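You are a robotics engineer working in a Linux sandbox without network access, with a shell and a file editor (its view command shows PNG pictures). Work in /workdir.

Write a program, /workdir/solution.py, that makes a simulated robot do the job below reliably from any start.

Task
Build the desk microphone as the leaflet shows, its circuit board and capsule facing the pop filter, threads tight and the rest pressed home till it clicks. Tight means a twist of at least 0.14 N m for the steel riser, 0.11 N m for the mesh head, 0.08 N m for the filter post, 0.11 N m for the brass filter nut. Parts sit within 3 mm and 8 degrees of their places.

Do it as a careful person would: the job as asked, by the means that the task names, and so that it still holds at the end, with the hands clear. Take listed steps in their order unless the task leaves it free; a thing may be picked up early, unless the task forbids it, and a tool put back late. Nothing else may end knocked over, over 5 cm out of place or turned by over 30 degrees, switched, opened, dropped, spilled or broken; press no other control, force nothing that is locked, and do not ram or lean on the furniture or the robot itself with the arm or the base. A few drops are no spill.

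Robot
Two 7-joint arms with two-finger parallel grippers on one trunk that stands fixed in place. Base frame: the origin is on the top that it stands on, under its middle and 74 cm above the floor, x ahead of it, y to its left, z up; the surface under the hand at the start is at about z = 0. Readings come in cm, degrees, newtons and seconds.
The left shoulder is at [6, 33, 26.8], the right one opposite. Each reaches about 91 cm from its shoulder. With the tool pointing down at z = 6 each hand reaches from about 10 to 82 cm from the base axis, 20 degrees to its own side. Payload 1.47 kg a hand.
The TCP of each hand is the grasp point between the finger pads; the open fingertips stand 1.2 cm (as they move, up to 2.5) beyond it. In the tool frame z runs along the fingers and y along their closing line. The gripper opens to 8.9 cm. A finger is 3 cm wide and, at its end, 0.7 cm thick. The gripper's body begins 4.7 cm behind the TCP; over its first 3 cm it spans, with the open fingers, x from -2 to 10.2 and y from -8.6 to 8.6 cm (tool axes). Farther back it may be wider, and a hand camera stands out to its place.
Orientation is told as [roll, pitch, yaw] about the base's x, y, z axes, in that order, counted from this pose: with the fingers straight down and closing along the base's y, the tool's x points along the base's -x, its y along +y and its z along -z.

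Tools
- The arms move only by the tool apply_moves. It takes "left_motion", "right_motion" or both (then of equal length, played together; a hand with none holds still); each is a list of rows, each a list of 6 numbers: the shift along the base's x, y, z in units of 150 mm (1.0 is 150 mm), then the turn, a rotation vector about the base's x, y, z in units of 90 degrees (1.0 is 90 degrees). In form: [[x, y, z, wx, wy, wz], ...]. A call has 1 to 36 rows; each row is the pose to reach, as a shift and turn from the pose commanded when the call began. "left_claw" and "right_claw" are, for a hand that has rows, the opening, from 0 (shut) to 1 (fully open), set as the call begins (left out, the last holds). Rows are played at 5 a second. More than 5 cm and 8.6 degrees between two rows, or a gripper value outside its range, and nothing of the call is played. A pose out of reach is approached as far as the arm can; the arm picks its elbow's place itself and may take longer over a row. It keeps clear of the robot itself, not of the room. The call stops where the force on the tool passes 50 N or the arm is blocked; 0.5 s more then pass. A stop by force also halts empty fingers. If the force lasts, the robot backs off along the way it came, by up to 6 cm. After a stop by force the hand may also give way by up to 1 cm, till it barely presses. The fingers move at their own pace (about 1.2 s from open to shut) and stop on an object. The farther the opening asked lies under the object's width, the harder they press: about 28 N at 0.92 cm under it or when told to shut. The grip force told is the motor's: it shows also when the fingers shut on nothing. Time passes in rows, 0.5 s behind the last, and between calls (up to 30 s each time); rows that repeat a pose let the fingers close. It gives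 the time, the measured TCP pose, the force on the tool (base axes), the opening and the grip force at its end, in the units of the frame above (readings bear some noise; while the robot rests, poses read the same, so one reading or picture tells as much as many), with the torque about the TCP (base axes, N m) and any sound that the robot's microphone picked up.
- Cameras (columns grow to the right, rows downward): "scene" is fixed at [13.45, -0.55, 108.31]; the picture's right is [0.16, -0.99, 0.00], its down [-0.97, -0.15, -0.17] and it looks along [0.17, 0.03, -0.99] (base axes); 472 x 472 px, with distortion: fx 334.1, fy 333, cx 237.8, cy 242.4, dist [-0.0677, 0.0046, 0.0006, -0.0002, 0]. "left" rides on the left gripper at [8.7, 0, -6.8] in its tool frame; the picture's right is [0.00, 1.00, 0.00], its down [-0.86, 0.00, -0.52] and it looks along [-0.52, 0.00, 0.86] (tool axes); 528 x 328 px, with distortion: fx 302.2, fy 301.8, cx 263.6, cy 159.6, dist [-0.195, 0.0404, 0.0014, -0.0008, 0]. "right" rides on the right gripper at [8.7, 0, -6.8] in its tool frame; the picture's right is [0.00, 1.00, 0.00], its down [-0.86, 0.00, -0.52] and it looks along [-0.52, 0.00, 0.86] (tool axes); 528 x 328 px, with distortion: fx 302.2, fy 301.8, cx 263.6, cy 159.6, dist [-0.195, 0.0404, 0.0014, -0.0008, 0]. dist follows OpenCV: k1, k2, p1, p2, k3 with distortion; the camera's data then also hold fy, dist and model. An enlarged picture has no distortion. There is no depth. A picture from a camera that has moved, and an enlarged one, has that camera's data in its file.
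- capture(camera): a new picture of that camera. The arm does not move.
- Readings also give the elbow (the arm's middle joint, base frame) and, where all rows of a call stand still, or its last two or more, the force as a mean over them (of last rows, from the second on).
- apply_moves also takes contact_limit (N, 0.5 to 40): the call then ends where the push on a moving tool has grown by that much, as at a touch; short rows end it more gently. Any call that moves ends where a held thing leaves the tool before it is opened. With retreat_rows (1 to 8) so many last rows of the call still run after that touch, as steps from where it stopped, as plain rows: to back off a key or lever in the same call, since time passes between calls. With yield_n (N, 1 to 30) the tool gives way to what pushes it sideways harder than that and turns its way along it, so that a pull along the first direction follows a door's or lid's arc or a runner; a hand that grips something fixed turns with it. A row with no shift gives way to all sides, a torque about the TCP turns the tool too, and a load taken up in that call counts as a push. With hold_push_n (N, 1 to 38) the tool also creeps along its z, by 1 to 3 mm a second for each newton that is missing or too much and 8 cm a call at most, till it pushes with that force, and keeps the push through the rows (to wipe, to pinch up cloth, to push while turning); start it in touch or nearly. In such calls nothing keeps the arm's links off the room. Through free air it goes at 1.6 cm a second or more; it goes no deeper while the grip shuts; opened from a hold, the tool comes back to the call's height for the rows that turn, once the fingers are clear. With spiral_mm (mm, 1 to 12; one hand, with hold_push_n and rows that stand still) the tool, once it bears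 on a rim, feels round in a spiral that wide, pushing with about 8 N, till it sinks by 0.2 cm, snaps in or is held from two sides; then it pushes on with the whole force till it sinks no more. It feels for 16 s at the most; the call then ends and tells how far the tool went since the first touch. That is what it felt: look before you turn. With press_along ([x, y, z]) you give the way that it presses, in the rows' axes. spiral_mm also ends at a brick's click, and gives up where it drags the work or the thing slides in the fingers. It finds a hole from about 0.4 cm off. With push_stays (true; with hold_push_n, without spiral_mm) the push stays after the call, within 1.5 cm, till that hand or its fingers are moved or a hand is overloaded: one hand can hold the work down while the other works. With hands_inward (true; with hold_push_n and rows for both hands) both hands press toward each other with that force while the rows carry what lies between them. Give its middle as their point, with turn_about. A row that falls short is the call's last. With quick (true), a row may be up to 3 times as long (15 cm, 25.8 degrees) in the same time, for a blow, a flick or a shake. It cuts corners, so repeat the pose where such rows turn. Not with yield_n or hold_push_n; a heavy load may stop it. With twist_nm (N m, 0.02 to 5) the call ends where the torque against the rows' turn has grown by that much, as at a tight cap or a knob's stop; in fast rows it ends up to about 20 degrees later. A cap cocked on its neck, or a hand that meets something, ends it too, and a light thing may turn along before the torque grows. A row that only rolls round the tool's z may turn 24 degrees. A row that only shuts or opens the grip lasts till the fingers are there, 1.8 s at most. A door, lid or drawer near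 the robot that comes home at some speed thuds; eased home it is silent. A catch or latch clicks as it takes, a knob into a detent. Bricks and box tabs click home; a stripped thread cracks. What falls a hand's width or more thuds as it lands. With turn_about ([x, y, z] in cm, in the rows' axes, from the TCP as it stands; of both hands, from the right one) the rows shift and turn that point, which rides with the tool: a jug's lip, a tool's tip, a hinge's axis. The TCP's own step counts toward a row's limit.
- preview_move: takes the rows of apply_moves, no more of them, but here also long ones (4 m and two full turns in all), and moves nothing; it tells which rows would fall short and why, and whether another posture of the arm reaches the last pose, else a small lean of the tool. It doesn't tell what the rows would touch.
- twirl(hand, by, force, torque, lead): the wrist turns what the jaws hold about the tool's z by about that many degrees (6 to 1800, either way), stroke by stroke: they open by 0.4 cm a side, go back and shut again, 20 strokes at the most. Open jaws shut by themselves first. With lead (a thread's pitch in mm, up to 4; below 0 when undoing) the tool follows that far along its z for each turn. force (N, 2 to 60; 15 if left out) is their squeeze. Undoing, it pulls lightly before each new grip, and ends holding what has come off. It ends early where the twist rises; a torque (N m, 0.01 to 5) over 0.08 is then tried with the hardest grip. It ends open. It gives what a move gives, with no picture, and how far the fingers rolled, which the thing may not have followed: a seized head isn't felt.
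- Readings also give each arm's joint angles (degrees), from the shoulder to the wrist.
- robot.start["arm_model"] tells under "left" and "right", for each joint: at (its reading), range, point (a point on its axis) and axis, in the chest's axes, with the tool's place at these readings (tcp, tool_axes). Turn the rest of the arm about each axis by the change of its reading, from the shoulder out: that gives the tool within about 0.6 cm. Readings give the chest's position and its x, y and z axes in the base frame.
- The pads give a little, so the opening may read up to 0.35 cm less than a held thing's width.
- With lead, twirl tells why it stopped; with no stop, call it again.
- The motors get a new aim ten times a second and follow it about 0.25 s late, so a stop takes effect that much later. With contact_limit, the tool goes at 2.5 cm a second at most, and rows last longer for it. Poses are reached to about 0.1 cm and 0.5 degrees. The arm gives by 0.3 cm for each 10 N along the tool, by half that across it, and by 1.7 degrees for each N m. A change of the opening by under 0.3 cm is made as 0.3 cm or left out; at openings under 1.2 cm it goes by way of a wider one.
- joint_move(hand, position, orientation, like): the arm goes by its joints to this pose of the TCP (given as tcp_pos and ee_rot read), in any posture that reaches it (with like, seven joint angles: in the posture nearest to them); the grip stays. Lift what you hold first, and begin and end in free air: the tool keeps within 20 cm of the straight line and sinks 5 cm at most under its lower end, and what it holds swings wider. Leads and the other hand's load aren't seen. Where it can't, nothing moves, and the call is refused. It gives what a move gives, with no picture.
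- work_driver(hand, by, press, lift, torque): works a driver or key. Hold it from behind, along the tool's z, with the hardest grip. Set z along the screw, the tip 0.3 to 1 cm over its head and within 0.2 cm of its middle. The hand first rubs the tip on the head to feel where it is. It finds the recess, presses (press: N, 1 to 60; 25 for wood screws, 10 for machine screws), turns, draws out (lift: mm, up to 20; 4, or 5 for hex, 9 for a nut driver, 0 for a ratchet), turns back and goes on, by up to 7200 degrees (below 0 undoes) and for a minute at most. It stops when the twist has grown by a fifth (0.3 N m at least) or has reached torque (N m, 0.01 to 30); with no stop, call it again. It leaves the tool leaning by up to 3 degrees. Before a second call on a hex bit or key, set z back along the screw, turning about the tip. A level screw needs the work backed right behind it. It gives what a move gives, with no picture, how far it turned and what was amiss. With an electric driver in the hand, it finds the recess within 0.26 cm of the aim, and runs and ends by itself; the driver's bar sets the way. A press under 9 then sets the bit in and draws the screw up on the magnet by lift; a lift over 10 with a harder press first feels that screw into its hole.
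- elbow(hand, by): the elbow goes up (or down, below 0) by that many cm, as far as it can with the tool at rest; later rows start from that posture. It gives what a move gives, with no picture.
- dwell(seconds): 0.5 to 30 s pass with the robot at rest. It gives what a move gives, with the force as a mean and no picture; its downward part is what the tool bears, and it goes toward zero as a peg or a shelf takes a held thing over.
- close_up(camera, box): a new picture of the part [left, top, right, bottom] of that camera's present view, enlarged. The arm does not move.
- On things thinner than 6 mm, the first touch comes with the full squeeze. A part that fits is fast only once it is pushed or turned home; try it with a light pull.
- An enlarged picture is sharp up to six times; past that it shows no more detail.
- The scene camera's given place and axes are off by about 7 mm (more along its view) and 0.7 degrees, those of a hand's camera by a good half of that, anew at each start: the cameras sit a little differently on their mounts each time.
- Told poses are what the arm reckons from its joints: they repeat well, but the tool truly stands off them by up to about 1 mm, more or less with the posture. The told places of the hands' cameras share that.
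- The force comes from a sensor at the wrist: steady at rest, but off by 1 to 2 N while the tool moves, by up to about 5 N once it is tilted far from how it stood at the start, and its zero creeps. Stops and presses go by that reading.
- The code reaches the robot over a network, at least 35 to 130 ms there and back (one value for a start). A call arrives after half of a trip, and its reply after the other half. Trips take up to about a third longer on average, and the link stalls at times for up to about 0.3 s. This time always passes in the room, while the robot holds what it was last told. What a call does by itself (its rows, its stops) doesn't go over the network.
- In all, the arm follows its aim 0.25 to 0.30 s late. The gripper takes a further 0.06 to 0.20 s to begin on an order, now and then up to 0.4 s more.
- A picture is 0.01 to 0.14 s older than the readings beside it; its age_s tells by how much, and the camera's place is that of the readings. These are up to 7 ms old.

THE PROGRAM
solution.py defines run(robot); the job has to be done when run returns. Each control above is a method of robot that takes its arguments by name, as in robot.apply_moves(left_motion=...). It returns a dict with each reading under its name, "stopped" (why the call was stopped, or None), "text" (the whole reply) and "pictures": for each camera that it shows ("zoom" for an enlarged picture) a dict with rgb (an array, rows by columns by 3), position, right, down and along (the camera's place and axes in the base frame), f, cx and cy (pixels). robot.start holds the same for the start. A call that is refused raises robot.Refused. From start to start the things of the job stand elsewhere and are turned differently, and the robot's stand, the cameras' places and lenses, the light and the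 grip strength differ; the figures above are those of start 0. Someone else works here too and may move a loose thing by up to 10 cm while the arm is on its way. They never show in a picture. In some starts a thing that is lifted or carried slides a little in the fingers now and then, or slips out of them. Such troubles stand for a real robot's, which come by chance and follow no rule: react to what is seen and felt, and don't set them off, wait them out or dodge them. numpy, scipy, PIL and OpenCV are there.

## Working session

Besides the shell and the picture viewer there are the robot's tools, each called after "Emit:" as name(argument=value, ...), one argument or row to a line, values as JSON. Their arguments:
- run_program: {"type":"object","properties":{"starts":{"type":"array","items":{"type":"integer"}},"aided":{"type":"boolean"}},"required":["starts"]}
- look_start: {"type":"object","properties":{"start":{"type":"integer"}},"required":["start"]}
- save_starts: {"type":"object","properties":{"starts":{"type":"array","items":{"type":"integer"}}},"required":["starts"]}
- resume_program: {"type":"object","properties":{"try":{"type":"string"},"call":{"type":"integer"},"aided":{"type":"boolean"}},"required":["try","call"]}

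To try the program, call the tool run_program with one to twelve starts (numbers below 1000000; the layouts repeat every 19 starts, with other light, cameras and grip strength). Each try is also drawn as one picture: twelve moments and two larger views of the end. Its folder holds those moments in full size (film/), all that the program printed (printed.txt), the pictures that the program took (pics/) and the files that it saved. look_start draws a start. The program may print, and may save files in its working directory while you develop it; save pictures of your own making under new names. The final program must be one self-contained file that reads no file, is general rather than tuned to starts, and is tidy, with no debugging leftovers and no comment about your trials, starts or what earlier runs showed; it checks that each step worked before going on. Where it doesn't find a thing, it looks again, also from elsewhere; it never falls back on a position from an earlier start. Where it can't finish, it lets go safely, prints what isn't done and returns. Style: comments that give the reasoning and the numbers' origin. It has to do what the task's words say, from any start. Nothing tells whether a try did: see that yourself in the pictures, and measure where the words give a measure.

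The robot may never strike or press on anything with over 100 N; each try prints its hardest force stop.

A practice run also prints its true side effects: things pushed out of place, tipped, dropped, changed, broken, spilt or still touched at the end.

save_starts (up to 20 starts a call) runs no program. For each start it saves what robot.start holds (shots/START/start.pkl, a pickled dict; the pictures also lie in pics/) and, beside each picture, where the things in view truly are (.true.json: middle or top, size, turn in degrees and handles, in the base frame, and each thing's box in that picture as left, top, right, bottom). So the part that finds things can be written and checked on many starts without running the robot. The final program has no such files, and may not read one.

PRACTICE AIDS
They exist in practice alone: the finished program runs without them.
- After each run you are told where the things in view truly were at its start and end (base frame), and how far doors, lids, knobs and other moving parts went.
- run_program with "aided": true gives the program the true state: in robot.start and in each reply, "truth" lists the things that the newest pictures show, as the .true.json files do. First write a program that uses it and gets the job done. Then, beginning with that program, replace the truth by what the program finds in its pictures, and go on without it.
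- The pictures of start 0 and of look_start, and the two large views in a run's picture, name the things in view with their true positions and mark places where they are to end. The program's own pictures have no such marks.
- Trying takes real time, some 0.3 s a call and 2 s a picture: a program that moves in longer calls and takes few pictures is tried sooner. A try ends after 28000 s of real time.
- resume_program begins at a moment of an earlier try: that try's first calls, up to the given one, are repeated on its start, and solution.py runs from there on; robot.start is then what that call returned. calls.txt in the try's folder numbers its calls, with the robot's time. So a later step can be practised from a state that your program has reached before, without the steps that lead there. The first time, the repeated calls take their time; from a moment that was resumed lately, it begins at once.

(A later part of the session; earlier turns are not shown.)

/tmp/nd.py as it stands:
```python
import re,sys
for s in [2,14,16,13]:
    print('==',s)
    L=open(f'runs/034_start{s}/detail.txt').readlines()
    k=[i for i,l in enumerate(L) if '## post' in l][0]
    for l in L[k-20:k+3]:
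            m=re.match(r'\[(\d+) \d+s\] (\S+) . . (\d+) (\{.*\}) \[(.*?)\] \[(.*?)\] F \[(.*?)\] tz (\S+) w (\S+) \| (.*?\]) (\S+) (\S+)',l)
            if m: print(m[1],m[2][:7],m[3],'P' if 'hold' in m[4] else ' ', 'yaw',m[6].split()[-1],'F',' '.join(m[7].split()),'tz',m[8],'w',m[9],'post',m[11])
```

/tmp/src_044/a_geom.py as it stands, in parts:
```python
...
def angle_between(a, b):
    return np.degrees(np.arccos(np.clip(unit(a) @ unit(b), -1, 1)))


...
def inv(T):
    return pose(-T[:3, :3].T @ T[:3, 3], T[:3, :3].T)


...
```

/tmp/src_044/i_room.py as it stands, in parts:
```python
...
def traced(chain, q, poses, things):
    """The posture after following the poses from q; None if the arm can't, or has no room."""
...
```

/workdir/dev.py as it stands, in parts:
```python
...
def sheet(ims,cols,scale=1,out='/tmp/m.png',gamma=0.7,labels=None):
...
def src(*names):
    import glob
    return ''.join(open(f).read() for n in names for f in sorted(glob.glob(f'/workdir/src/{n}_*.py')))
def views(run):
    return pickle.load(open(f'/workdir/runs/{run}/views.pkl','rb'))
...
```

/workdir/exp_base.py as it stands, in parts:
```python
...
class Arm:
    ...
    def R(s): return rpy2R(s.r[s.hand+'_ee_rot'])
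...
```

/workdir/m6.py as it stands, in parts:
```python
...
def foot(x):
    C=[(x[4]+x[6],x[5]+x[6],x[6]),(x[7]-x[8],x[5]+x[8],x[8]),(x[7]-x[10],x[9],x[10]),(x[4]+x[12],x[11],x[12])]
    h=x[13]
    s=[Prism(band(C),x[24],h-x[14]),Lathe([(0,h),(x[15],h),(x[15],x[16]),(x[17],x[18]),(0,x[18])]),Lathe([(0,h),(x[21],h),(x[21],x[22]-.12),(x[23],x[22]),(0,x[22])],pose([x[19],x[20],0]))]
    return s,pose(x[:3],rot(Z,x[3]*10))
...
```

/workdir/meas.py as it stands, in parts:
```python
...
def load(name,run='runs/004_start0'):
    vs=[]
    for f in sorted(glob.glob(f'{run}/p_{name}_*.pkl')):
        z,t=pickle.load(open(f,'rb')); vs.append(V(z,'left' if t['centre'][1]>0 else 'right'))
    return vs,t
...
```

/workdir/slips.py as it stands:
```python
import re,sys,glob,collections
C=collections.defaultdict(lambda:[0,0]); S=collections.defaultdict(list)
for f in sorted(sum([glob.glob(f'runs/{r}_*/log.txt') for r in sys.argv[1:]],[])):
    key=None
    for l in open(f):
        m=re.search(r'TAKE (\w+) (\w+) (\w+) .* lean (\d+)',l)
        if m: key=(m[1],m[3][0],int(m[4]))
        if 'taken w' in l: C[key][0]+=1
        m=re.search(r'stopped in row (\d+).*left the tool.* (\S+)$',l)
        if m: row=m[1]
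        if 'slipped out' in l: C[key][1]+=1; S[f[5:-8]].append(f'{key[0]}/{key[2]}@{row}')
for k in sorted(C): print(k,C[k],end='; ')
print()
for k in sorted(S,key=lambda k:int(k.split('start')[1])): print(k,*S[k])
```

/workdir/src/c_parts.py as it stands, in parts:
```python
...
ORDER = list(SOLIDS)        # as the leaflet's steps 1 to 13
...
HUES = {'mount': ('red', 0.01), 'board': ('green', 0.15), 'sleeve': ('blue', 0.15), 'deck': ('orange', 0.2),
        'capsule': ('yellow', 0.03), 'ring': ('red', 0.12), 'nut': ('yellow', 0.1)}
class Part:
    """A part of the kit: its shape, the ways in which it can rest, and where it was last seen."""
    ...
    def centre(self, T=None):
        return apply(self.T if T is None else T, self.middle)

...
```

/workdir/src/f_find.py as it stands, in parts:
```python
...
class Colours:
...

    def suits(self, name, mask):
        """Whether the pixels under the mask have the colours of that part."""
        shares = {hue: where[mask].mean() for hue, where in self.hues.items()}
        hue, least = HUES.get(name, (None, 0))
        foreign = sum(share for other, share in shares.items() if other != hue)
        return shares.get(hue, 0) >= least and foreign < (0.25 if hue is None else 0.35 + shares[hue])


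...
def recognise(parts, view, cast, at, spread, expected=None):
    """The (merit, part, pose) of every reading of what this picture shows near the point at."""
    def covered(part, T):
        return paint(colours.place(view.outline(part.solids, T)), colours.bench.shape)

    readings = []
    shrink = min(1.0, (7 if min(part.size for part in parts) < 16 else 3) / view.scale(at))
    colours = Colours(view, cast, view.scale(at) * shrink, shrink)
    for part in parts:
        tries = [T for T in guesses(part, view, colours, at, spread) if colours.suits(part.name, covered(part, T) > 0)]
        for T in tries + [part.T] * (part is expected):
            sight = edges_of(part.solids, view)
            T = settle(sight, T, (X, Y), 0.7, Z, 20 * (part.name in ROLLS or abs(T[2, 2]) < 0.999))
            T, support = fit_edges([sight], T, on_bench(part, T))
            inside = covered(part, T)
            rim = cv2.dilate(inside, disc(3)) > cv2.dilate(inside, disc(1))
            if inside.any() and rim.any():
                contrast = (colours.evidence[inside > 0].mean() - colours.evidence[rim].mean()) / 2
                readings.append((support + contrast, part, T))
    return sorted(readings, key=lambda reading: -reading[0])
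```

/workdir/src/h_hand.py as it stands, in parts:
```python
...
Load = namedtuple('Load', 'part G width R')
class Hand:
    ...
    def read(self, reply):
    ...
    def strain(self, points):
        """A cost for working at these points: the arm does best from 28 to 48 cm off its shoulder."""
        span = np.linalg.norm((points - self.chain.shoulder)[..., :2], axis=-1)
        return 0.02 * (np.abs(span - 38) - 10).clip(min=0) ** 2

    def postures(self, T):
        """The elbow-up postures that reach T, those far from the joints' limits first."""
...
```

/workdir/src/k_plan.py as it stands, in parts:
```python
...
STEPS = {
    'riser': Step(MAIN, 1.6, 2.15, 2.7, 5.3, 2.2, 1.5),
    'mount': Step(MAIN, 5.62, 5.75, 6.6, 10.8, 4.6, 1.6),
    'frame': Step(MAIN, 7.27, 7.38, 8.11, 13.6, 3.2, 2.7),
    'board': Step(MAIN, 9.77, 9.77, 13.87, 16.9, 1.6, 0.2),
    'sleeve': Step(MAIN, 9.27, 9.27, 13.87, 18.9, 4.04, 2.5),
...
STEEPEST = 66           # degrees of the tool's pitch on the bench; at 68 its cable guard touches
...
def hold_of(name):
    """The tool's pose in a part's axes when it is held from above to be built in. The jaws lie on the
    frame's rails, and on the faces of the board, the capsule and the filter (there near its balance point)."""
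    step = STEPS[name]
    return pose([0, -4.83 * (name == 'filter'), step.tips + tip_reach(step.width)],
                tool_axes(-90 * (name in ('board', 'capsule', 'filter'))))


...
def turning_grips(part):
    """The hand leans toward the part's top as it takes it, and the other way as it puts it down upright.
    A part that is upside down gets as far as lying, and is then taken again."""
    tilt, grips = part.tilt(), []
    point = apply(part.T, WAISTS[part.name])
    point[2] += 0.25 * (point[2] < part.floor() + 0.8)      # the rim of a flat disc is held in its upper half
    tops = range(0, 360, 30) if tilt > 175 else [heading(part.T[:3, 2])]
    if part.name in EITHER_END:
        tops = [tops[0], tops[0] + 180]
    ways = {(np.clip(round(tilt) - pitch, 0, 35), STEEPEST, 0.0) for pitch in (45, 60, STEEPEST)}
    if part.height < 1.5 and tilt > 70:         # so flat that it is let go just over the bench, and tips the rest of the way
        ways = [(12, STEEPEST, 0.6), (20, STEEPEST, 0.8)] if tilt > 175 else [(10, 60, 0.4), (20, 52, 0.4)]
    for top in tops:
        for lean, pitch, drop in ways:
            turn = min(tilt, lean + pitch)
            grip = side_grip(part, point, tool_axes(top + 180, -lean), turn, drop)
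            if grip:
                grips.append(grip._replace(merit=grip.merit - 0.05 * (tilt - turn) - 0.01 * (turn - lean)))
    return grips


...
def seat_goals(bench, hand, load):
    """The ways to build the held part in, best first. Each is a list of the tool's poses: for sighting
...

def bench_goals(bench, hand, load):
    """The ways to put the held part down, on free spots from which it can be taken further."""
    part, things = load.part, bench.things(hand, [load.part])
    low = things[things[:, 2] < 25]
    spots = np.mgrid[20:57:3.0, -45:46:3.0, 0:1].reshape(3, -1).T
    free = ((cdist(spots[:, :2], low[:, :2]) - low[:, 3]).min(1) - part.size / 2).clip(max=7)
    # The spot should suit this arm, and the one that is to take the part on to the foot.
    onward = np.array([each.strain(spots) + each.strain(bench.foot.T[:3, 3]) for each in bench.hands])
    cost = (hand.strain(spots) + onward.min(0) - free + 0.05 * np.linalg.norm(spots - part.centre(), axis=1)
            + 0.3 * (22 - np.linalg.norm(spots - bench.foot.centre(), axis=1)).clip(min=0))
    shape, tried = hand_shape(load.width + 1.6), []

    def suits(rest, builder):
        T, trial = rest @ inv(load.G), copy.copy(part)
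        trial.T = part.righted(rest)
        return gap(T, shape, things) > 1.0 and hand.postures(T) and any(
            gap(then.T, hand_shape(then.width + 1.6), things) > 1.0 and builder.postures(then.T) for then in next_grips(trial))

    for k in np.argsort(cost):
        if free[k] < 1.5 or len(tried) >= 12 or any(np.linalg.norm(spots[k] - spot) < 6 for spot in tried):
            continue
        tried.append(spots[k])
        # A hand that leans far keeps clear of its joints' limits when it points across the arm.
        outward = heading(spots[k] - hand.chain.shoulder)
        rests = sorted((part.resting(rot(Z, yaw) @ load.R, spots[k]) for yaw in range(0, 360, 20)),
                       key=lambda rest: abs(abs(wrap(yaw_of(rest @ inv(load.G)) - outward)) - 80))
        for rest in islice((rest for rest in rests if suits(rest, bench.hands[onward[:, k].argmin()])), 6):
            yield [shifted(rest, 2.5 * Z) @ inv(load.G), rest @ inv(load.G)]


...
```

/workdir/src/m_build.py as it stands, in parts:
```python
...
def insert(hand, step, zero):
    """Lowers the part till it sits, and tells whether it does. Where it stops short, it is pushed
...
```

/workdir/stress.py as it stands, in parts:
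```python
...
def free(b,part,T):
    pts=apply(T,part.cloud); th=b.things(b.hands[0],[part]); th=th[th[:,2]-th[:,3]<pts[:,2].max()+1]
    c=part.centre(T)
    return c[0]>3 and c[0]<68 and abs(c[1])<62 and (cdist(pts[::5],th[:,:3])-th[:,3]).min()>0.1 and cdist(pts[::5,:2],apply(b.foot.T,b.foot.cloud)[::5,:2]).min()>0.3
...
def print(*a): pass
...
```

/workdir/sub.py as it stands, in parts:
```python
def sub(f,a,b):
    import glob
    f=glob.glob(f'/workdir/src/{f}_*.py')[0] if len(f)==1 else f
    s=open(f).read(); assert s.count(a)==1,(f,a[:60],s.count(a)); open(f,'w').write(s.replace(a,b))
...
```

```bash
cd /workdir && ls runs | cut -d_ -f1 | uniq -c | tail -14 | tr '\n' ' '; python3 slips.py 036 037 038 039 040 041 042 043 044 | cut -c1-400 | tail -40
```

```text
     12 034       8 035       8 036      12 037       4 038      12 039       1 040       1 041       1 042       1 043      12 044       1 045       1 046      12 047 ('board', 'n', 0) [36, 0]; ('board', 's', 20) [1, 0]; ('capsule', 'n', 0) [33, 2]; ('capsule', 'n', 33) [10, 0]; ('capsule', 'n', 35) [22, 0]; ('capsule', 's', 0) [8, 1]; ('capsule', 's', 20) [1, 0]; ('capsule', 's', 35) [1, 0]; ('deck', 'n', 0) [33, 2]; ('deck', 's', 20) [2, 0]; ('filter', 'n', 0) [38, 1]; ('filter', 's', 0) [2, 0]; ('filter', 's', 20) [6, 0]; ('filter', 's', 35) [2, 0]; ('frame'
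039_start0 riser/0@10 riser/24@19 deck/0@10 head/24@7 head/30@8 head/24@7 head/30@5
039_start1 riser/35@10 capsule/0@15
037_start4 sleeve/0@12
037_start12 capsule/0@7
039_start12 post/0@6
037_start13 ring/0@19
037_start14 riser/24@28 sleeve/0@18 riser/24@27
039_start14 deck/0@9
037_start15 ring/0@26
039_start15 head/35@33
037_start17 head/24@25 post/0@12
044_start23 frame/0@14 post/0@5
044_start26 capsule/0@5
044_start27 ring/0@24
044_start29 sleeve/0@23
044_start31 head/0@7
044_start36 filter/0@22
```

```bash
cd /workdir && grep -n -E 'TAKE|put down|##|LANDED|DROP|identify|confirm' runs/047_start45/log.txt | cut -c1-170 | sed -n '18,60p'
```

```text
22:[65 106s] TAKE riser left next_grips at [28.8 45.5  3.1] yaw -71 lean 35 w 2.20/4.00
23:[73 115s]    confirm frame True 1 1.09 [-0.12  0.04  0.05] tilt 90.0/90
24:[76 119s]    confirm riser True 1 0.84 [-0.07  0.07 -0.  ] tilt 90.0/90
25:[77 119s]    confirm riser True 12 0.83 [-0.07  0.07 -0.  ] tilt 90.0/90
27:[87 149s]    put down ['[ 0.1 -0.1  0. ] tilt 0.0/0[29. 45.  3.]']
28:[87 149s] TAKE riser left next_grips at [29. 45.  4.] yaw -151 lean 0 w 2.20/4.00
29:[97 160s]    confirm riser True 1 1.12 [-0.02  0.05 -0.  ] tilt 0.0/0
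30:[98 160s]    confirm riser True 12 1.13 [-0.02  0.05 -0.  ] tilt 0.0/0
36:[155 272s] ## riser turned 1093 twist 0.22
38:[156 274s] TAKE mount left next_grips at [46.3 36.6  3.9] yaw -140 lean 0 w 4.60/6.40
39:[164 281s]    confirm frame True 1 1.13 [-0.12  0.11  0.05] tilt 90.0/90
40:[167 285s]    confirm mount True 11 1.31 [-0.06  0.06  0.05] tilt 0.0/0
42:[172 299s] DROP mount row 15 of 21 foot frame [-0.  0. 14.]
43:[176 306s] ## Setback: the mount slipped out of the fingers.
44:[182 314s]    identify [34. 26.] mount 1.43 [ 0.04  0.06 -0.05] tilt 180.0/180
45:[182 314s] LANDED mount [33.0, 26.0, 1.3] tilt 180 foot frame [ 1.6 11.6  1.3] belief [ 0.04  0.06 -0.05] tilt 180.0/180
46:[182 314s] TAKE mount left next_grips at [33.  25.8  2.7] yaw 90 lean 35 w 5.78/7.09
47:[189 324s]    confirm mount True 11 1.32 [-0.02 -0.03  0.05] tilt 180.0/180
49:[201 356s]    put down ['no truthFalse']
50:[207 362s]    identify [46. 39.] None
51:[208 362s]    identify [29. 16.] None
52:[211 369s]    identify [ 4. 18.] None
53:[212 369s]    identify [29. 16.] None
54:[215 377s]    identify [29. 16.] None
55:[218 382s]    identify [46. 40.] None
56:[219 382s]    identify [29. 16.] None
57:[223 393s]    identify [46. 40.] None
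58:[224 393s]    identify [29. 16.] None
59:[227 400s]    identify [ 19. -61.] None
60:[228 400s]    identify [29. 16.] None
61:[236 416s]    identify [46. 39.] None
62:[237 416s]    identify [55. 63.] None
63:[238 416s]    identify [29. 16.] None
64:[241 425s]    identify [46. 39.] None
65:[242 425s]    identify [58. 38.] None
66:[243 425s]    identify [58. 64.] None
67:[244 425s]    identify [57.  9.] None
68:[245 425s]    identify [29. 16.] None
69:[248 437s]    identify [46. 39.] None
70:[249 437s]    identify [29. 16.] None
71:[252 444s]    identify [ 4. 18.] None
72:[253 444s]    identify [4. 8.] None
73:[254 444s]    identify [44. 41.] None
```

```bash
cd /workdir && cat > /tmp/t.py <<'E'
from dev import *
V=[d for d in views('047_start45') if d['n'] in (207,218,223,236,241,248)]
for d in V: print(d['n'],d['tag'],d['truth'].get('mount'))
sheet([cv2.imdecode(d['jpg'],1) for d in V],3,0.8,labels=[d['n'] for d in V])
E
OMP_NUM_THREADS=1 timeout 500 python3 -c "import sys; sys.path.insert(0,'.'); exec(open('/tmp/t.py').read())" | cut -c1-250
```

```text
207 search/search/look/identify {'name': 'shock mount', 'centre': [45.3, 39.3, 1.3], 'size': [5.8, 5.8, 2.5], 'yaw': 67.0, 'tilt': 180, 'foot_top_z': [0.0, 2.5]}
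218 search/search/look/identify {'name': 'shock mount', 'centre': [45.3, 39.3, 1.3], 'size': [5.8, 5.8, 2.5], 'yaw': 67.0, 'tilt': 180, 'foot_top_z': [0.0, 2.5]}
223 search/search/look/identify {'name': 'shock mount', 'centre': [45.3, 39.3, 1.3], 'size': [5.8, 5.8, 2.5], 'yaw': 67.0, 'tilt': 180, 'foot_top_z': [0.0, 2.5]}
236 search/search/look/identify {'name': 'shock mount', 'centre': [45.3, 39.3, 1.3], 'size': [5.8, 5.8, 2.5], 'yaw': 67.0, 'tilt': 180, 'foot_top_z': [0.0, 2.5]}
241 search/search/look/identify {'name': 'shock mount', 'centre': [45.3, 39.3, 1.3], 'size': [5.8, 5.8, 2.5], 'yaw': 67.0, 'tilt': 180, 'foot_top_z': [0.0, 2.5]}
248 search/search/look/identify {'name': 'shock mount', 'centre': [45.3, 39.3, 1.3], 'size': [5.8, 5.8, 2.5], 'yaw': 67.0, 'tilt': 180, 'foot_top_z': [0.0, 2.5]}
```

View /tmp/m.png

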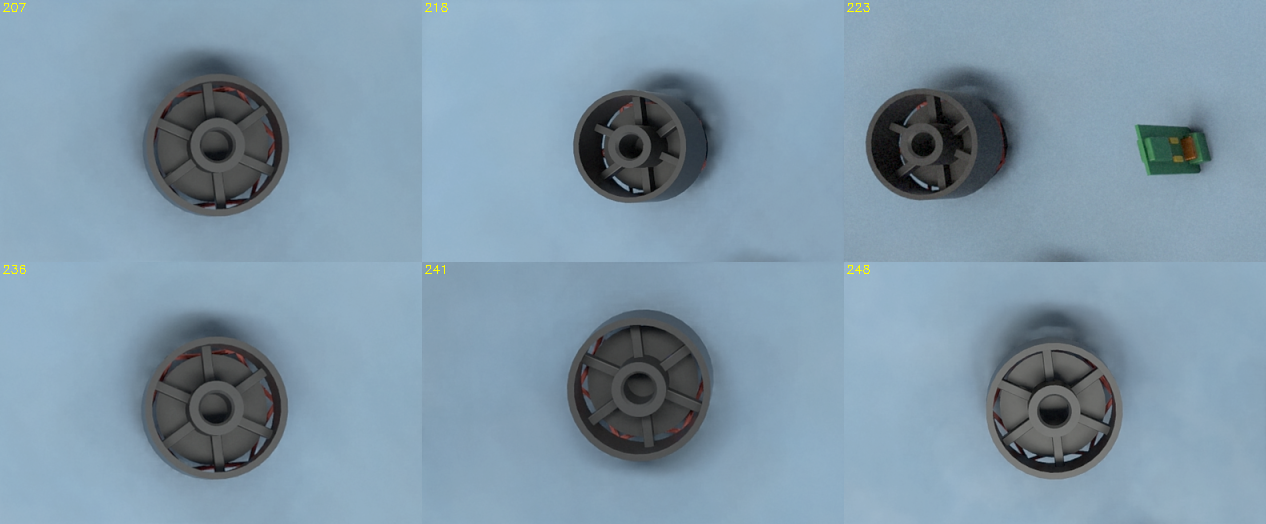

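```bash
cd /workdir && python3 nd.py 047_start45 188 203 | cut -c1-200; cat nd.py; python3 - <<'E'
import sys; sys.path.insert(0,'.')
from dev import *
exec(src(*'abc'))
for n in ORDER[1:]:
    p=Part(n); print(n,[round(angle_between(R[:,2],Z)) for R in p.rests], p.balance.round(2))
E
```

```text
190 take 6   33.1 25.8 9.8 yaw 90.4 F 0.1 0.4 -0.2 tz 0.01 w 7.08 [33.0,26.0,1.3] 67.0 180  
191 take 15   33.1 25.8 2.7 yaw 90.1 F -0.2 0.2 0.1 tz 0.0 w 7.08 [33.0,26.0,1.3] 67.0 180  
192 take 1   33.1 25.8 2.8 yaw 89.9 F 0.3 0.9 4. tz 0.03 w 5.8 [33.0,26.0,1.3] 67.0 180  
194 carry 36   44.0 46.5 7.5 yaw 90.4 F 0.4 0. -0.4 tz -0.11 w 5.8 [44.1,45.1,7.5] -25.0 79  
195 carry 3   44.0 46.4 5.5 yaw 89.8 F 0.5 -0.2 -0.6 tz -0.13 w 5.8 [44.0,45.0,5.6] -24.0 79  
196 put_dow 28   44.1 46.5 3.0 yaw 89.9 F 0.1 -0.4 0.6 tz -0.09 w 5.8 [44.1,45.0,3.1] -24.0 79  stop23the force on the tool changed by as muc
197 put_dow 7   44.1 46.5 3.0 yaw 89.9 F 0.1 -0.5 0.8 tz -0.1 w 5.8 [44.1,45.0,3.1] -24.0 79  stop3the force on the tool changed by as much
198 put_dow 7   44.1 46.5 3.0 yaw 89.9 F 0.1 -0.3 0.8 tz -0.09 w 5.8 [44.1,45.0,3.1] -24.0 79  stop3the force on the tool changed by as much
199 put_dow 3   44.1 46.5 3.1 yaw 89.9 F 0. -0.3 -0.3 tz -0.06 w 5.8 [44.1,45.0,3.2] -24.0 79  
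200 let_go 1   44.1 46.5 3.1 yaw 89.9 F 0.2 -0.4 -0.1 tz -0.08 w 7.37 [45.3,39.3,1.3] 67.0 180  
201 let_go 7   44.0 46.4 9.7 yaw 89.9 F 0.2 -0.1 0. tz -0.09 w 7.37 [45.3,39.3,1.3] 67.0 180  
203 withdra 10   44.1 46.4 36.0 yaw 89.4 F 0.5 0.4 0. tz 0.0 w 7.37 [45.3,39.3,1.3] 67.0 180  
import re,sys
run,a,b=sys.argv[1],int(sys.argv[2]),int(sys.argv[3])
for l in open(f'runs/{run}/detail.txt'):
    m0=re.match(r'\[(\d+)',l)
    if m0 and a<=int(m0[1])<=b:
        m=re.match(r'\[(\d+) \d+s\] (\S+) . . (\d+) (\{.*\}) \[(.*?)\] \[(.*?)\] F \[(.*?)\] tz (\S+) w (\S+) \| (.*?\]|None) (\S+) (\S+)(.*)',l)
        if m: print(m[1],m[2][:7],m[3],'P' if 'hold' in m[4] else ' ',' '.join('%.1f'%float(x) for x in m[5].split()),'yaw',m[6].split()[-1],'F',' '.join(m[7].split()),'tz',m[8],'w',m[9],m[10].replace(' ',''),m[11],m[12],re.sub(r'stopped in row (\d+).{14}',r'stop\1',m[13])[:70])
        else: print(l.strip()[:150])
riser [0, 90] [0.   0.   2.31]
mount [0, 120, 180, 90] [ 0.   -0.    0.91]
frame [0, 109, 90, 90, 90, 90, 90, 90] [0.01 0.02 1.5 ]
board [0, 99, 90] [-0.    0.03  1.43]
sleeve [0, 90] [-0.03 -0.03  2.53]
deck [0, 107, 148] [0. 0. 1.]
capsule [0, 99, 180] [ 0.01 -0.    1.95]
ring [0, 90] [0.01 0.01 0.31]
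head [0, 180, 90] [0.01 0.01 3.16]
post [0, 94] [0.01 0.01 5.06]
filter [0, 97, 97] [ 0.   -4.11  1.83]
nut [0, 180, 57, 90] [0.01 0.01 0.8 ]
```

```bash
cd /workdir && cp -r src /tmp/src_047 && cat > /tmp/e.py <<'E'
from sub import *
sub('f','''    def suits(self, name, mask):
        """Whether the pixels under the mask have the colours of that part."""
        shares = {hue: where[mask].mean() for hue, where in self.hues.items()}
        hue, least = HUES.get(name, (None, 0))
''','''    def suits(self, name, T, mask):
        """Whether the pixels under the mask have the colours of that part in the pose T."""
        shares = {hue: where[mask].mean() for hue, where in self.hues.items()}
        hue, least = HUES.get(name, (None, 0))
        least *= name != 'mount' or T[2, 2] > -0.3      # its red cord hardly shows from below
''')
sub('f','colours.suits(part.name, covered','colours.suits(part.name, T, covered')
sub('k','''    ways = {(np.clip(round(tilt) - pitch, 0, 35), STEEPEST, 0.0) for pitch in (45, 60, STEEPEST)}
    if part.height < 1.5 and tilt > 70:         # so flat that it is let go just over the bench, and tips the rest of the way
        ways = [(12, STEEPEST, 0.6), (20, STEEPEST, 0.8)] if tilt > 175 else [(10, 60, 0.4), (20, 52, 0.4)]
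    for top in tops:
        for lean, pitch, drop in ways:
            turn = min(tilt, lean + pitch)
''','''    most = 90 if tilt > 175 else tilt       # let go a little past lying, it could rock back over
    ways = {(np.clip(round(most) - pitch, 0, 35), STEEPEST, 0.0) for pitch in (45, 60, STEEPEST)}
    if part.height < 1.5 and tilt > 70:         # so flat that it is let go just over the bench, and tips the rest of the way
        ways = [(12, STEEPEST, 0.6), (20, STEEPEST, 0.8)] if tilt > 175 else [(10, 60, 0.4), (20, 52, 0.4)]
    for top in tops:
        for lean, pitch, drop in ways:
            turn = min(most, lean + pitch)
''')
sub('k','''def bench_goals(bench, hand, load):''','''def seat_postures(bench, hand, part):
    """The ways in which this hand can build in a part that it holds as it should, each with the posture to begin in."""
    things = bench.things(hand, [part])
    for goal in seat_goals(bench, hand, Load(part, inv(hold_of(part.name)), STEPS[part.name].width, np.eye(3))):
        for q in hand.postures(goal[0]):
            if traced(hand.chain, q, goal[1:], things) is not None:
                yield goal, q


def bench_goals(bench, hand, load):''')
sub('k','''    # The spot should suit this arm, and the one that is to take the part on to the foot.
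    onward = np.array([each.strain(spots) + each.strain(bench.foot.T[:3, 3]) for each in bench.hands])
''','''    if np.allclose(load.R, part.T[:3, :3]):     # it is taken only to be somewhere else
        free[np.linalg.norm(spots - part.centre(), axis=1) < 7] = 0
    # The spot should suit this arm, and the one that is to take the part on to the foot.
    onward = np.array([each.strain(spots) + each.strain(bench.foot.T[:3, 3]) + 100 * (not any(seat_postures(bench, each, part)))
                       for each in bench.hands])
''')
E
python3 -c "import sys; sys.path.insert(0,'.'); exec(open('/tmp/e.py').read())"; grep -n 'LANDED' runs/047_start4[46]/log.txt | tail -8 | cut -c1-200; sed -n '/^def hand_shape/,/^def /p' src/e_arm.py src/d_view.py src/b_shapes.py src/g_lens.py; cat src/e_arm.py
```

```text
runs/047_start46/log.txt:53:[182 306s] LANDED riser [36.1, 12.8, 4.6] tilt 0 foot frame [0.  0.  4.6] belief [ 0.01  0.15 -0.7 ] tilt 0.0/0
runs/047_start46/log.txt:74:[240 396s] LANDED riser [26.5, 39.9, 1.1] tilt 90 foot frame [-23.5 -15.8   1.1] belief [ 0.2   0.08 -0.  ] tilt 90.0/90
runs/047_start46/log.txt:116:[447 777s] LANDED frame [28.6, -20.9, 1.9] tilt 90 foot frame [34.7  2.   1.9] belief [0.21 0.11 0.05] tilt 90.0/90
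runs/047_start46/log.txt:127:[492 868s] LANDED frame [25.6, -9.1, 3.3] tilt 0 foot frame [24.  -3.9  3.3] belief [0.1  0.15 0.  ] tilt 0.0/0 yaw 0.6
runs/047_start46/log.txt:151:[585 1021s] LANDED sleeve [35.1, 26.1, 2.5] tilt 0 foot frame [-12.4  -3.9   2.5] belief [0.06 0.1  0.  ] tilt 0.0/0
runs/047_start46/log.txt:160:[608 1058s] LANDED sleeve [35.4, 18.4, 4.1] tilt 0 foot frame [-5.1 -1.6  4.1] belief [ 0.15  0.05 -0.2 ] tilt 0.0/0
runs/047_start46/log.txt:167:[630 1117s] LANDED post [47.9, 10.2, 7.2] tilt 0 foot frame [-0.4 12.6  7.2] belief [ 0.09 -0.03  0.  ] tilt 0.0/0
runs/047_start46/log.txt:174:[652 1177s] LANDED post [46.3, 16.0, 7.2] tilt 0 foot frame [-5.6  9.6  7.2] belief [ 0.09 -0.08  0.  ] tilt 0.0/0
def hand_shape(opening, load=None):
    """The hand and what it holds, as (pose, boxes) pairs. Boxes are alike on both sides of y, and are rows of
    low corner, high corner and rounding. The sizes were felt out by touching the bench with the hand."""
    tip, half = tip_reach(opening), opening / 2
    boxes = [[-1.55, half, tip - 4.0, 1.55, half + 0.6, tip, 0],            # fingertip
             [-1.5, half, tip - 5.0, 1.5, half + 1.4, tip - 0.95, 0],       # finger
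             [-1.7, half, tip - 7.0, 1.7, half + 2.4, tip - 3.9, 0],        # linkage
             [-1.7, half, tip - 8.0, 1.7, half + 4.0, tip - 5.5, 0],
             [-1.7, 0, -9.0, 1.7, min(half + 5.2, 8.6), -4.2, 0],           # knuckle
             [-2.0, 0, -8.0, 2.0, 5.3, -4.7, 0],                            # body
             [-1.75, 0, -15.0, 1.75, 3.3, -8.0, 2.0],
             [-5.55, 0, -15.0, 0, 1.65, -8.4, 0],                           # cable guard
             [3.0, 0, -10.0, 9.8, 1.0, -7.8, 1.6],                          # camera
             [0, 0, -27.0, 0, 0, -15.0, 4.2]]                               # wrist
    shape = [(pose(), np.array(boxes))]
    if load:
        half = load.part.corners.max(0) - load.part.middle
        shape.append((load.G @ pose(load.part.middle), np.array([[*(-half * [1, 0, 1]), *half, 0]])))
    return shape


class Chain:
    """One arm's kinematics."""

    def __init__(self, model, chest):
        self.at = np.array(model['at'], float)
        self.limits = np.array(model['range'], float)
        self.points = apply(chest, model['point'])
        self.axes = unit(np.array(model['axis']) @ chest[:3, :3].T)
        self.tool = chest @ pose(model['tcp'], Rotation.from_matrix(np.array(model['tool_axes']).T).as_matrix())
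        self.shoulder = self.points[1]

    def forward(self, q):
        """The joints' points and axes, and the tool's pose, at the joint angles q."""
        R, t = np.eye(3), np.zeros(3)
        points, axes = np.empty((7, 3)), np.empty((7, 3))
        for i in range(7):
            points[i], axes[i] = R @ self.points[i] + t, R @ self.axes[i]
            R = R @ rot(self.axes[i], q[i] - self.at[i])
            t = points[i] - R @ self.points[i]
        return points, axes, pose(t, R) @ self.tool

    def solve(self, goal, q, upright=0.0, steps=30):
        """Joint angles near q that reach the goal, or None. upright pulls the elbow upward."""
        q = np.array(q, float)
        lever = 20.0    # cm: weighs a turn against a shift
        for _ in range(steps):
            points, axes, T = self.forward(q)
            turn = np.radians(rotvec(goal[:3, :3] @ T[:3, :3].T))
            miss = np.r_[goal[:3, 3] - T[:3, 3], lever * turn]
            J = np.vstack([np.cross(axes, T[:3, 3] - points).T, lever * axes.T])
            solver = J.T @ np.linalg.inv(J @ J.T + np.eye(6))
            wish = np.zeros(7)
            wish[2] = -np.radians(q[2]) * upright
            step = np.degrees(solver @ miss + wish - solver @ (J @ wish))
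            if np.linalg.norm(miss) < 0.05 and np.abs(step).max() < 1:
                return q
            q = q + step * min(1.0, 25 / np.abs(step).max())
        return q if np.linalg.norm(miss) < 0.3 else None

    def margin(self, q):
        return min((q - self.limits[:, 0]).min(), (self.limits[:, 1] - q).min())


# ======================================================================================
# Pictures, and fitting a known shape to the edges in them.
# ======================================================================================
WIDTH, HEIGHT = 528, 328    # px, of every picture from a hand's camera


class View:
    """A picture with the pose of its camera (x to the right, y down, z along the view)."""

    def __init__(self, picture, camera):
        self.rgb = picture['rgb']
        self.camera, self.eye = camera, camera[:3, 3]
        self.focal = np.array([picture['f'], picture.get('fy', picture['f'])], float)
        self.centre = np.array([picture['cx'], picture['cy']], float)
        self.dist = np.array(picture.get('dist', np.zeros(5)), float)
        # The root evens out the grain, so that an edge counts alike in light and shade.
        self.tone = np.sqrt(cv2.GaussianBlur(self.rgb.astype(np.float32), (0, 0), 1.0) + 4)
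        self.blocked = np.zeros((HEIGHT, WIDTH), bool)      # where the hand hides the room
        self.plate = np.zeros((HEIGHT, WIDTH), bool)        # where the foot's plate serves as the background
        self.fields = {}

    def project(self, points):
        q = (np.asarray(points, float) - self.eye) @ self.camera[:3, :3]
        xy = q[..., :2] / np.maximum(q[..., 2:], 0.5)
        if self.dist.any():
            k1, k2, p1, p2, _ = self.dist
            x, y = xy[..., 0], xy[..., 1]
            r2 = np.minimum(x * x + y * y, 2.0)     # the lens model ends just outside the picture
            grow = 1 + k1 * r2 + k2 * r2 * r2 + 2 * p1 * y + 2 * p2 * x
            xy = np.stack([x * grow + p2 * r2, y * grow + p1 * r2], -1)
        return xy * self.focal + self.centre

    def at_height(self, pixel, z):
        """The point at height z that this pixel shows."""
        flat = ((np.asarray(pixel, float) - self.centre) / self.focal).reshape(1, 1, 2)
        ray = self.camera[:3, :3] @ [*cv2.undistortPoints(flat, np.eye(3), self.dist).ravel(), 1]
        return self.eye + ray * (z - self.eye[2]) / min(ray[2], -0.05)

    def scale(self, point):
        """Pixels per cm at that point."""
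        return self.focal[0] / max((point - self.eye) @ self.camera[:3, 2], 1.0)

    def shows(self, pixels, margin=3):
        """Which pixels lie in the picture, and not behind the hand."""
        inside = ((pixels >= margin) & (pixels < [WIDTH - 1 - margin, HEIGHT - 1 - margin])).all(-1)
        at = np.clip(pixels + 0.5, 0, [WIDTH - 1, HEIGHT - 1]).astype(int)
        return inside & ~self.blocked[at[..., 1], at[..., 0]]

    def outline(self, solids, T):
        """The convex patches that a shape at the pose T covers in the picture."""
        patches = []
        for solid, S in placed(solids, T):
            pieces = apply(S, solid.pieces)
            patches += list(self.project(pieces[((pieces - self.eye) @ self.camera[:3, 2]).min(1) > 0.5]))
        return patches

    def cover(self, solids, T, grow=0):
        mask = paint(self.outline(solids, T), (HEIGHT, WIDTH))
        return (cv2.dilate(mask, disc(grow)) if grow else mask) > 0

    def normals(self, points, ways):
        """The pixels of edge points, and the directions across their edges."""
        pixels = self.project(points)
        return pixels, unit(self.project(points + 0.01 * ways) - pixels)[:, ::-1] * [1, -1]

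    def nearest_edges(self, pixels, across, reach):
        """For each point: how far across its edge the best edge of the picture lies, and how clear it is."""
        steps = np.arange(-reach - 1, reach + 1.01, 0.5)
        lines = pixels[:, None] + across[:, None] * steps[:, None]
        profile = 0
        for aside in (-2, 0, 2):    # the mean along the edge calms the grain
            at = (lines + aside * (across[:, ::-1] * [1, -1])[:, None]).astype(np.float32)
            profile = profile + cv2.remap(self.tone, at, None, cv2.INTER_LINEAR, None, cv2.BORDER_REPLICATE) / 3
        slope = np.linalg.norm(profile[:, 2:] - profile[:, :-2], axis=2)
        before, here, after, steps = slope[:, :-2], slope[:, 1:-1], slope[:, 2:], steps[2:-2]
        merit = (here >= before) * (here >= after) * here / (here + FAINT) * np.exp(-(steps / reach) ** 2)
        best = np.arange(len(merit)), merit.argmax(1)
        a, b, c = before[best], here[best], after[best]
        offset = steps[best[1]] + 0.5 * np.clip(0.5 * (a - c) / (a - 2 * b + c - 1e-9), -1, 1)
        return offset, b * b / (b * b + FAINT ** 2) * (merit[best] > 0)

    def edge_field(self, blur):
        """The edges' directions as complex numbers of twice their angle, up to 1 long. Texture and
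        grain point all ways and so cancel out; an edge counts the same whichever side is the brighter."""
        if blur not in self.fields:
            soft = cv2.GaussianBlur(self.tone, (0, 0), 0.8)
            du, dv = cv2.Sobel(soft, -1, 1, 0) / 8, cv2.Sobel(soft, -1, 0, 1) / 8
            field = np.dstack([(du * du - dv * dv).sum(2), 2 * (du * dv).sum(2)])
            field /= (du * du + dv * dv).sum(2)[..., None] + (0.6 * FAINT) ** 2
            crest = cv2.Canny((du * 1000).astype(np.int16), (dv * 1000).astype(np.int16), 30, 50, L2gradient=True)
            field[self.blocked | (crest == 0)] = 0
            field = cv2.GaussianBlur(field, (0, 0), blur) * np.float32(2.3 * blur)     # 1 again on a clean edge
            field /= np.maximum(np.linalg.norm(field, axis=2, keepdims=True), 1)
            field = cv2.copyMakeBorder(field, 1, 1, 1, 1, cv2.BORDER_CONSTANT, value=0)
            self.fields[blur] = field.view(np.complex64)[..., 0]
        return self.fields[blur]

    def support(self, pixels, across, blur):
        """How well the picture bears out an edge at each of these points, from -1 to 1."""
        u, v = np.moveaxis(np.clip(pixels + 1.5, 0, [WIDTH + 1, HEIGHT + 1]).astype(np.int16), -1, 0)
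        return (self.edge_field(blur)[v, u] * (across[..., 0] - 1j * across[..., 1]).astype(np.complex64) ** 2).real


FAINT = 0.25    # a slope of View.tone per pixel, some three times that of the grain


def disc(radius):
# ======================================================================================
# The arms: kinematics from the robot's own model, and the hand's outline.
# ======================================================================================
FULL_OPENING = 8.9
JOINT_MARGIN = 3.0      # degrees: the robot's choice of posture differs from Chain's by about 2


def tip_reach(opening):
    """How far the fingertips stand beyond the TCP (found by touching the bench with them)."""
    return float(np.interp(opening, [0, 1, 2, 3, 4, 5, 7, 8.9], [2.42, 2.46, 2.49, 2.47, 2.38, 2.26, 1.82, 1.17]))


def hand_shape(opening, load=None):
    """The hand and what it holds, as (pose, boxes) pairs. Boxes are alike on both sides of y, and are rows of
    low corner, high corner and rounding. The sizes were felt out by touching the bench with the hand."""
    tip, half = tip_reach(opening), opening / 2
    boxes = [[-1.55, half, tip - 4.0, 1.55, half + 0.6, tip, 0],            # fingertip
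             [-1.5, half, tip - 5.0, 1.5, half + 1.4, tip - 0.95, 0],       # finger
             [-1.7, half, tip - 7.0, 1.7, half + 2.4, tip - 3.9, 0],        # linkage
             [-1.7, half, tip - 8.0, 1.7, half + 4.0, tip - 5.5, 0],
             [-1.7, 0, -9.0, 1.7, min(half + 5.2, 8.6), -4.2, 0],           # knuckle
             [-2.0, 0, -8.0, 2.0, 5.3, -4.7, 0],                            # body
             [-1.75, 0, -15.0, 1.75, 3.3, -8.0, 2.0],
             [-5.55, 0, -15.0, 0, 1.65, -8.4, 0],                           # cable guard
             [3.0, 0, -10.0, 9.8, 1.0, -7.8, 1.6],                          # camera
             [0, 0, -27.0, 0, 0, -15.0, 4.2]]                               # wrist
    shape = [(pose(), np.array(boxes))]
    if load:
        half = load.part.corners.max(0) - load.part.middle
        shape.append((load.G @ pose(load.part.middle), np.array([[*(-half * [1, 0, 1]), *half, 0]])))
    return shape


class Chain:
    """One arm's kinematics."""

    def __init__(self, model, chest):
        self.at = np.array(model['at'], float)
        self.limits = np.array(model['range'], float)
        self.points = apply(chest, model['point'])
        self.axes = unit(np.array(model['axis']) @ chest[:3, :3].T)
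        self.tool = chest @ pose(model['tcp'], Rotation.from_matrix(np.array(model['tool_axes']).T).as_matrix())
        self.shoulder = self.points[1]

    def forward(self, q):
        """The joints' points and axes, and the tool's pose, at the joint angles q."""
        R, t = np.eye(3), np.zeros(3)
        points, axes = np.empty((7, 3)), np.empty((7, 3))
        for i in range(7):
            points[i], axes[i] = R @ self.points[i] + t, R @ self.axes[i]
            R = R @ rot(self.axes[i], q[i] - self.at[i])
            t = points[i] - R @ self.points[i]
        return points, axes, pose(t, R) @ self.tool

    def solve(self, goal, q, upright=0.0, steps=30):
        """Joint angles near q that reach the goal, or None. upright pulls the elbow upward."""
        q = np.array(q, float)
        lever = 20.0    # cm: weighs a turn against a shift
        for _ in range(steps):
            points, axes, T = self.forward(q)
            turn = np.radians(rotvec(goal[:3, :3] @ T[:3, :3].T))
            miss = np.r_[goal[:3, 3] - T[:3, 3], lever * turn]
            J = np.vstack([np.cross(axes, T[:3, 3] - points).T, lever * axes.T])
            solver = J.T @ np.linalg.inv(J @ J.T + np.eye(6))
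            wish = np.zeros(7)
            wish[2] = -np.radians(q[2]) * upright
            step = np.degrees(solver @ miss + wish - solver @ (J @ wish))
            if np.linalg.norm(miss) < 0.05 and np.abs(step).max() < 1:
                return q
            q = q + step * min(1.0, 25 / np.abs(step).max())
        return q if np.linalg.norm(miss) < 0.3 else None

    def margin(self, q):
        return min((q - self.limits[:, 0]).min(), (self.limits[:, 1] - q).min())
```

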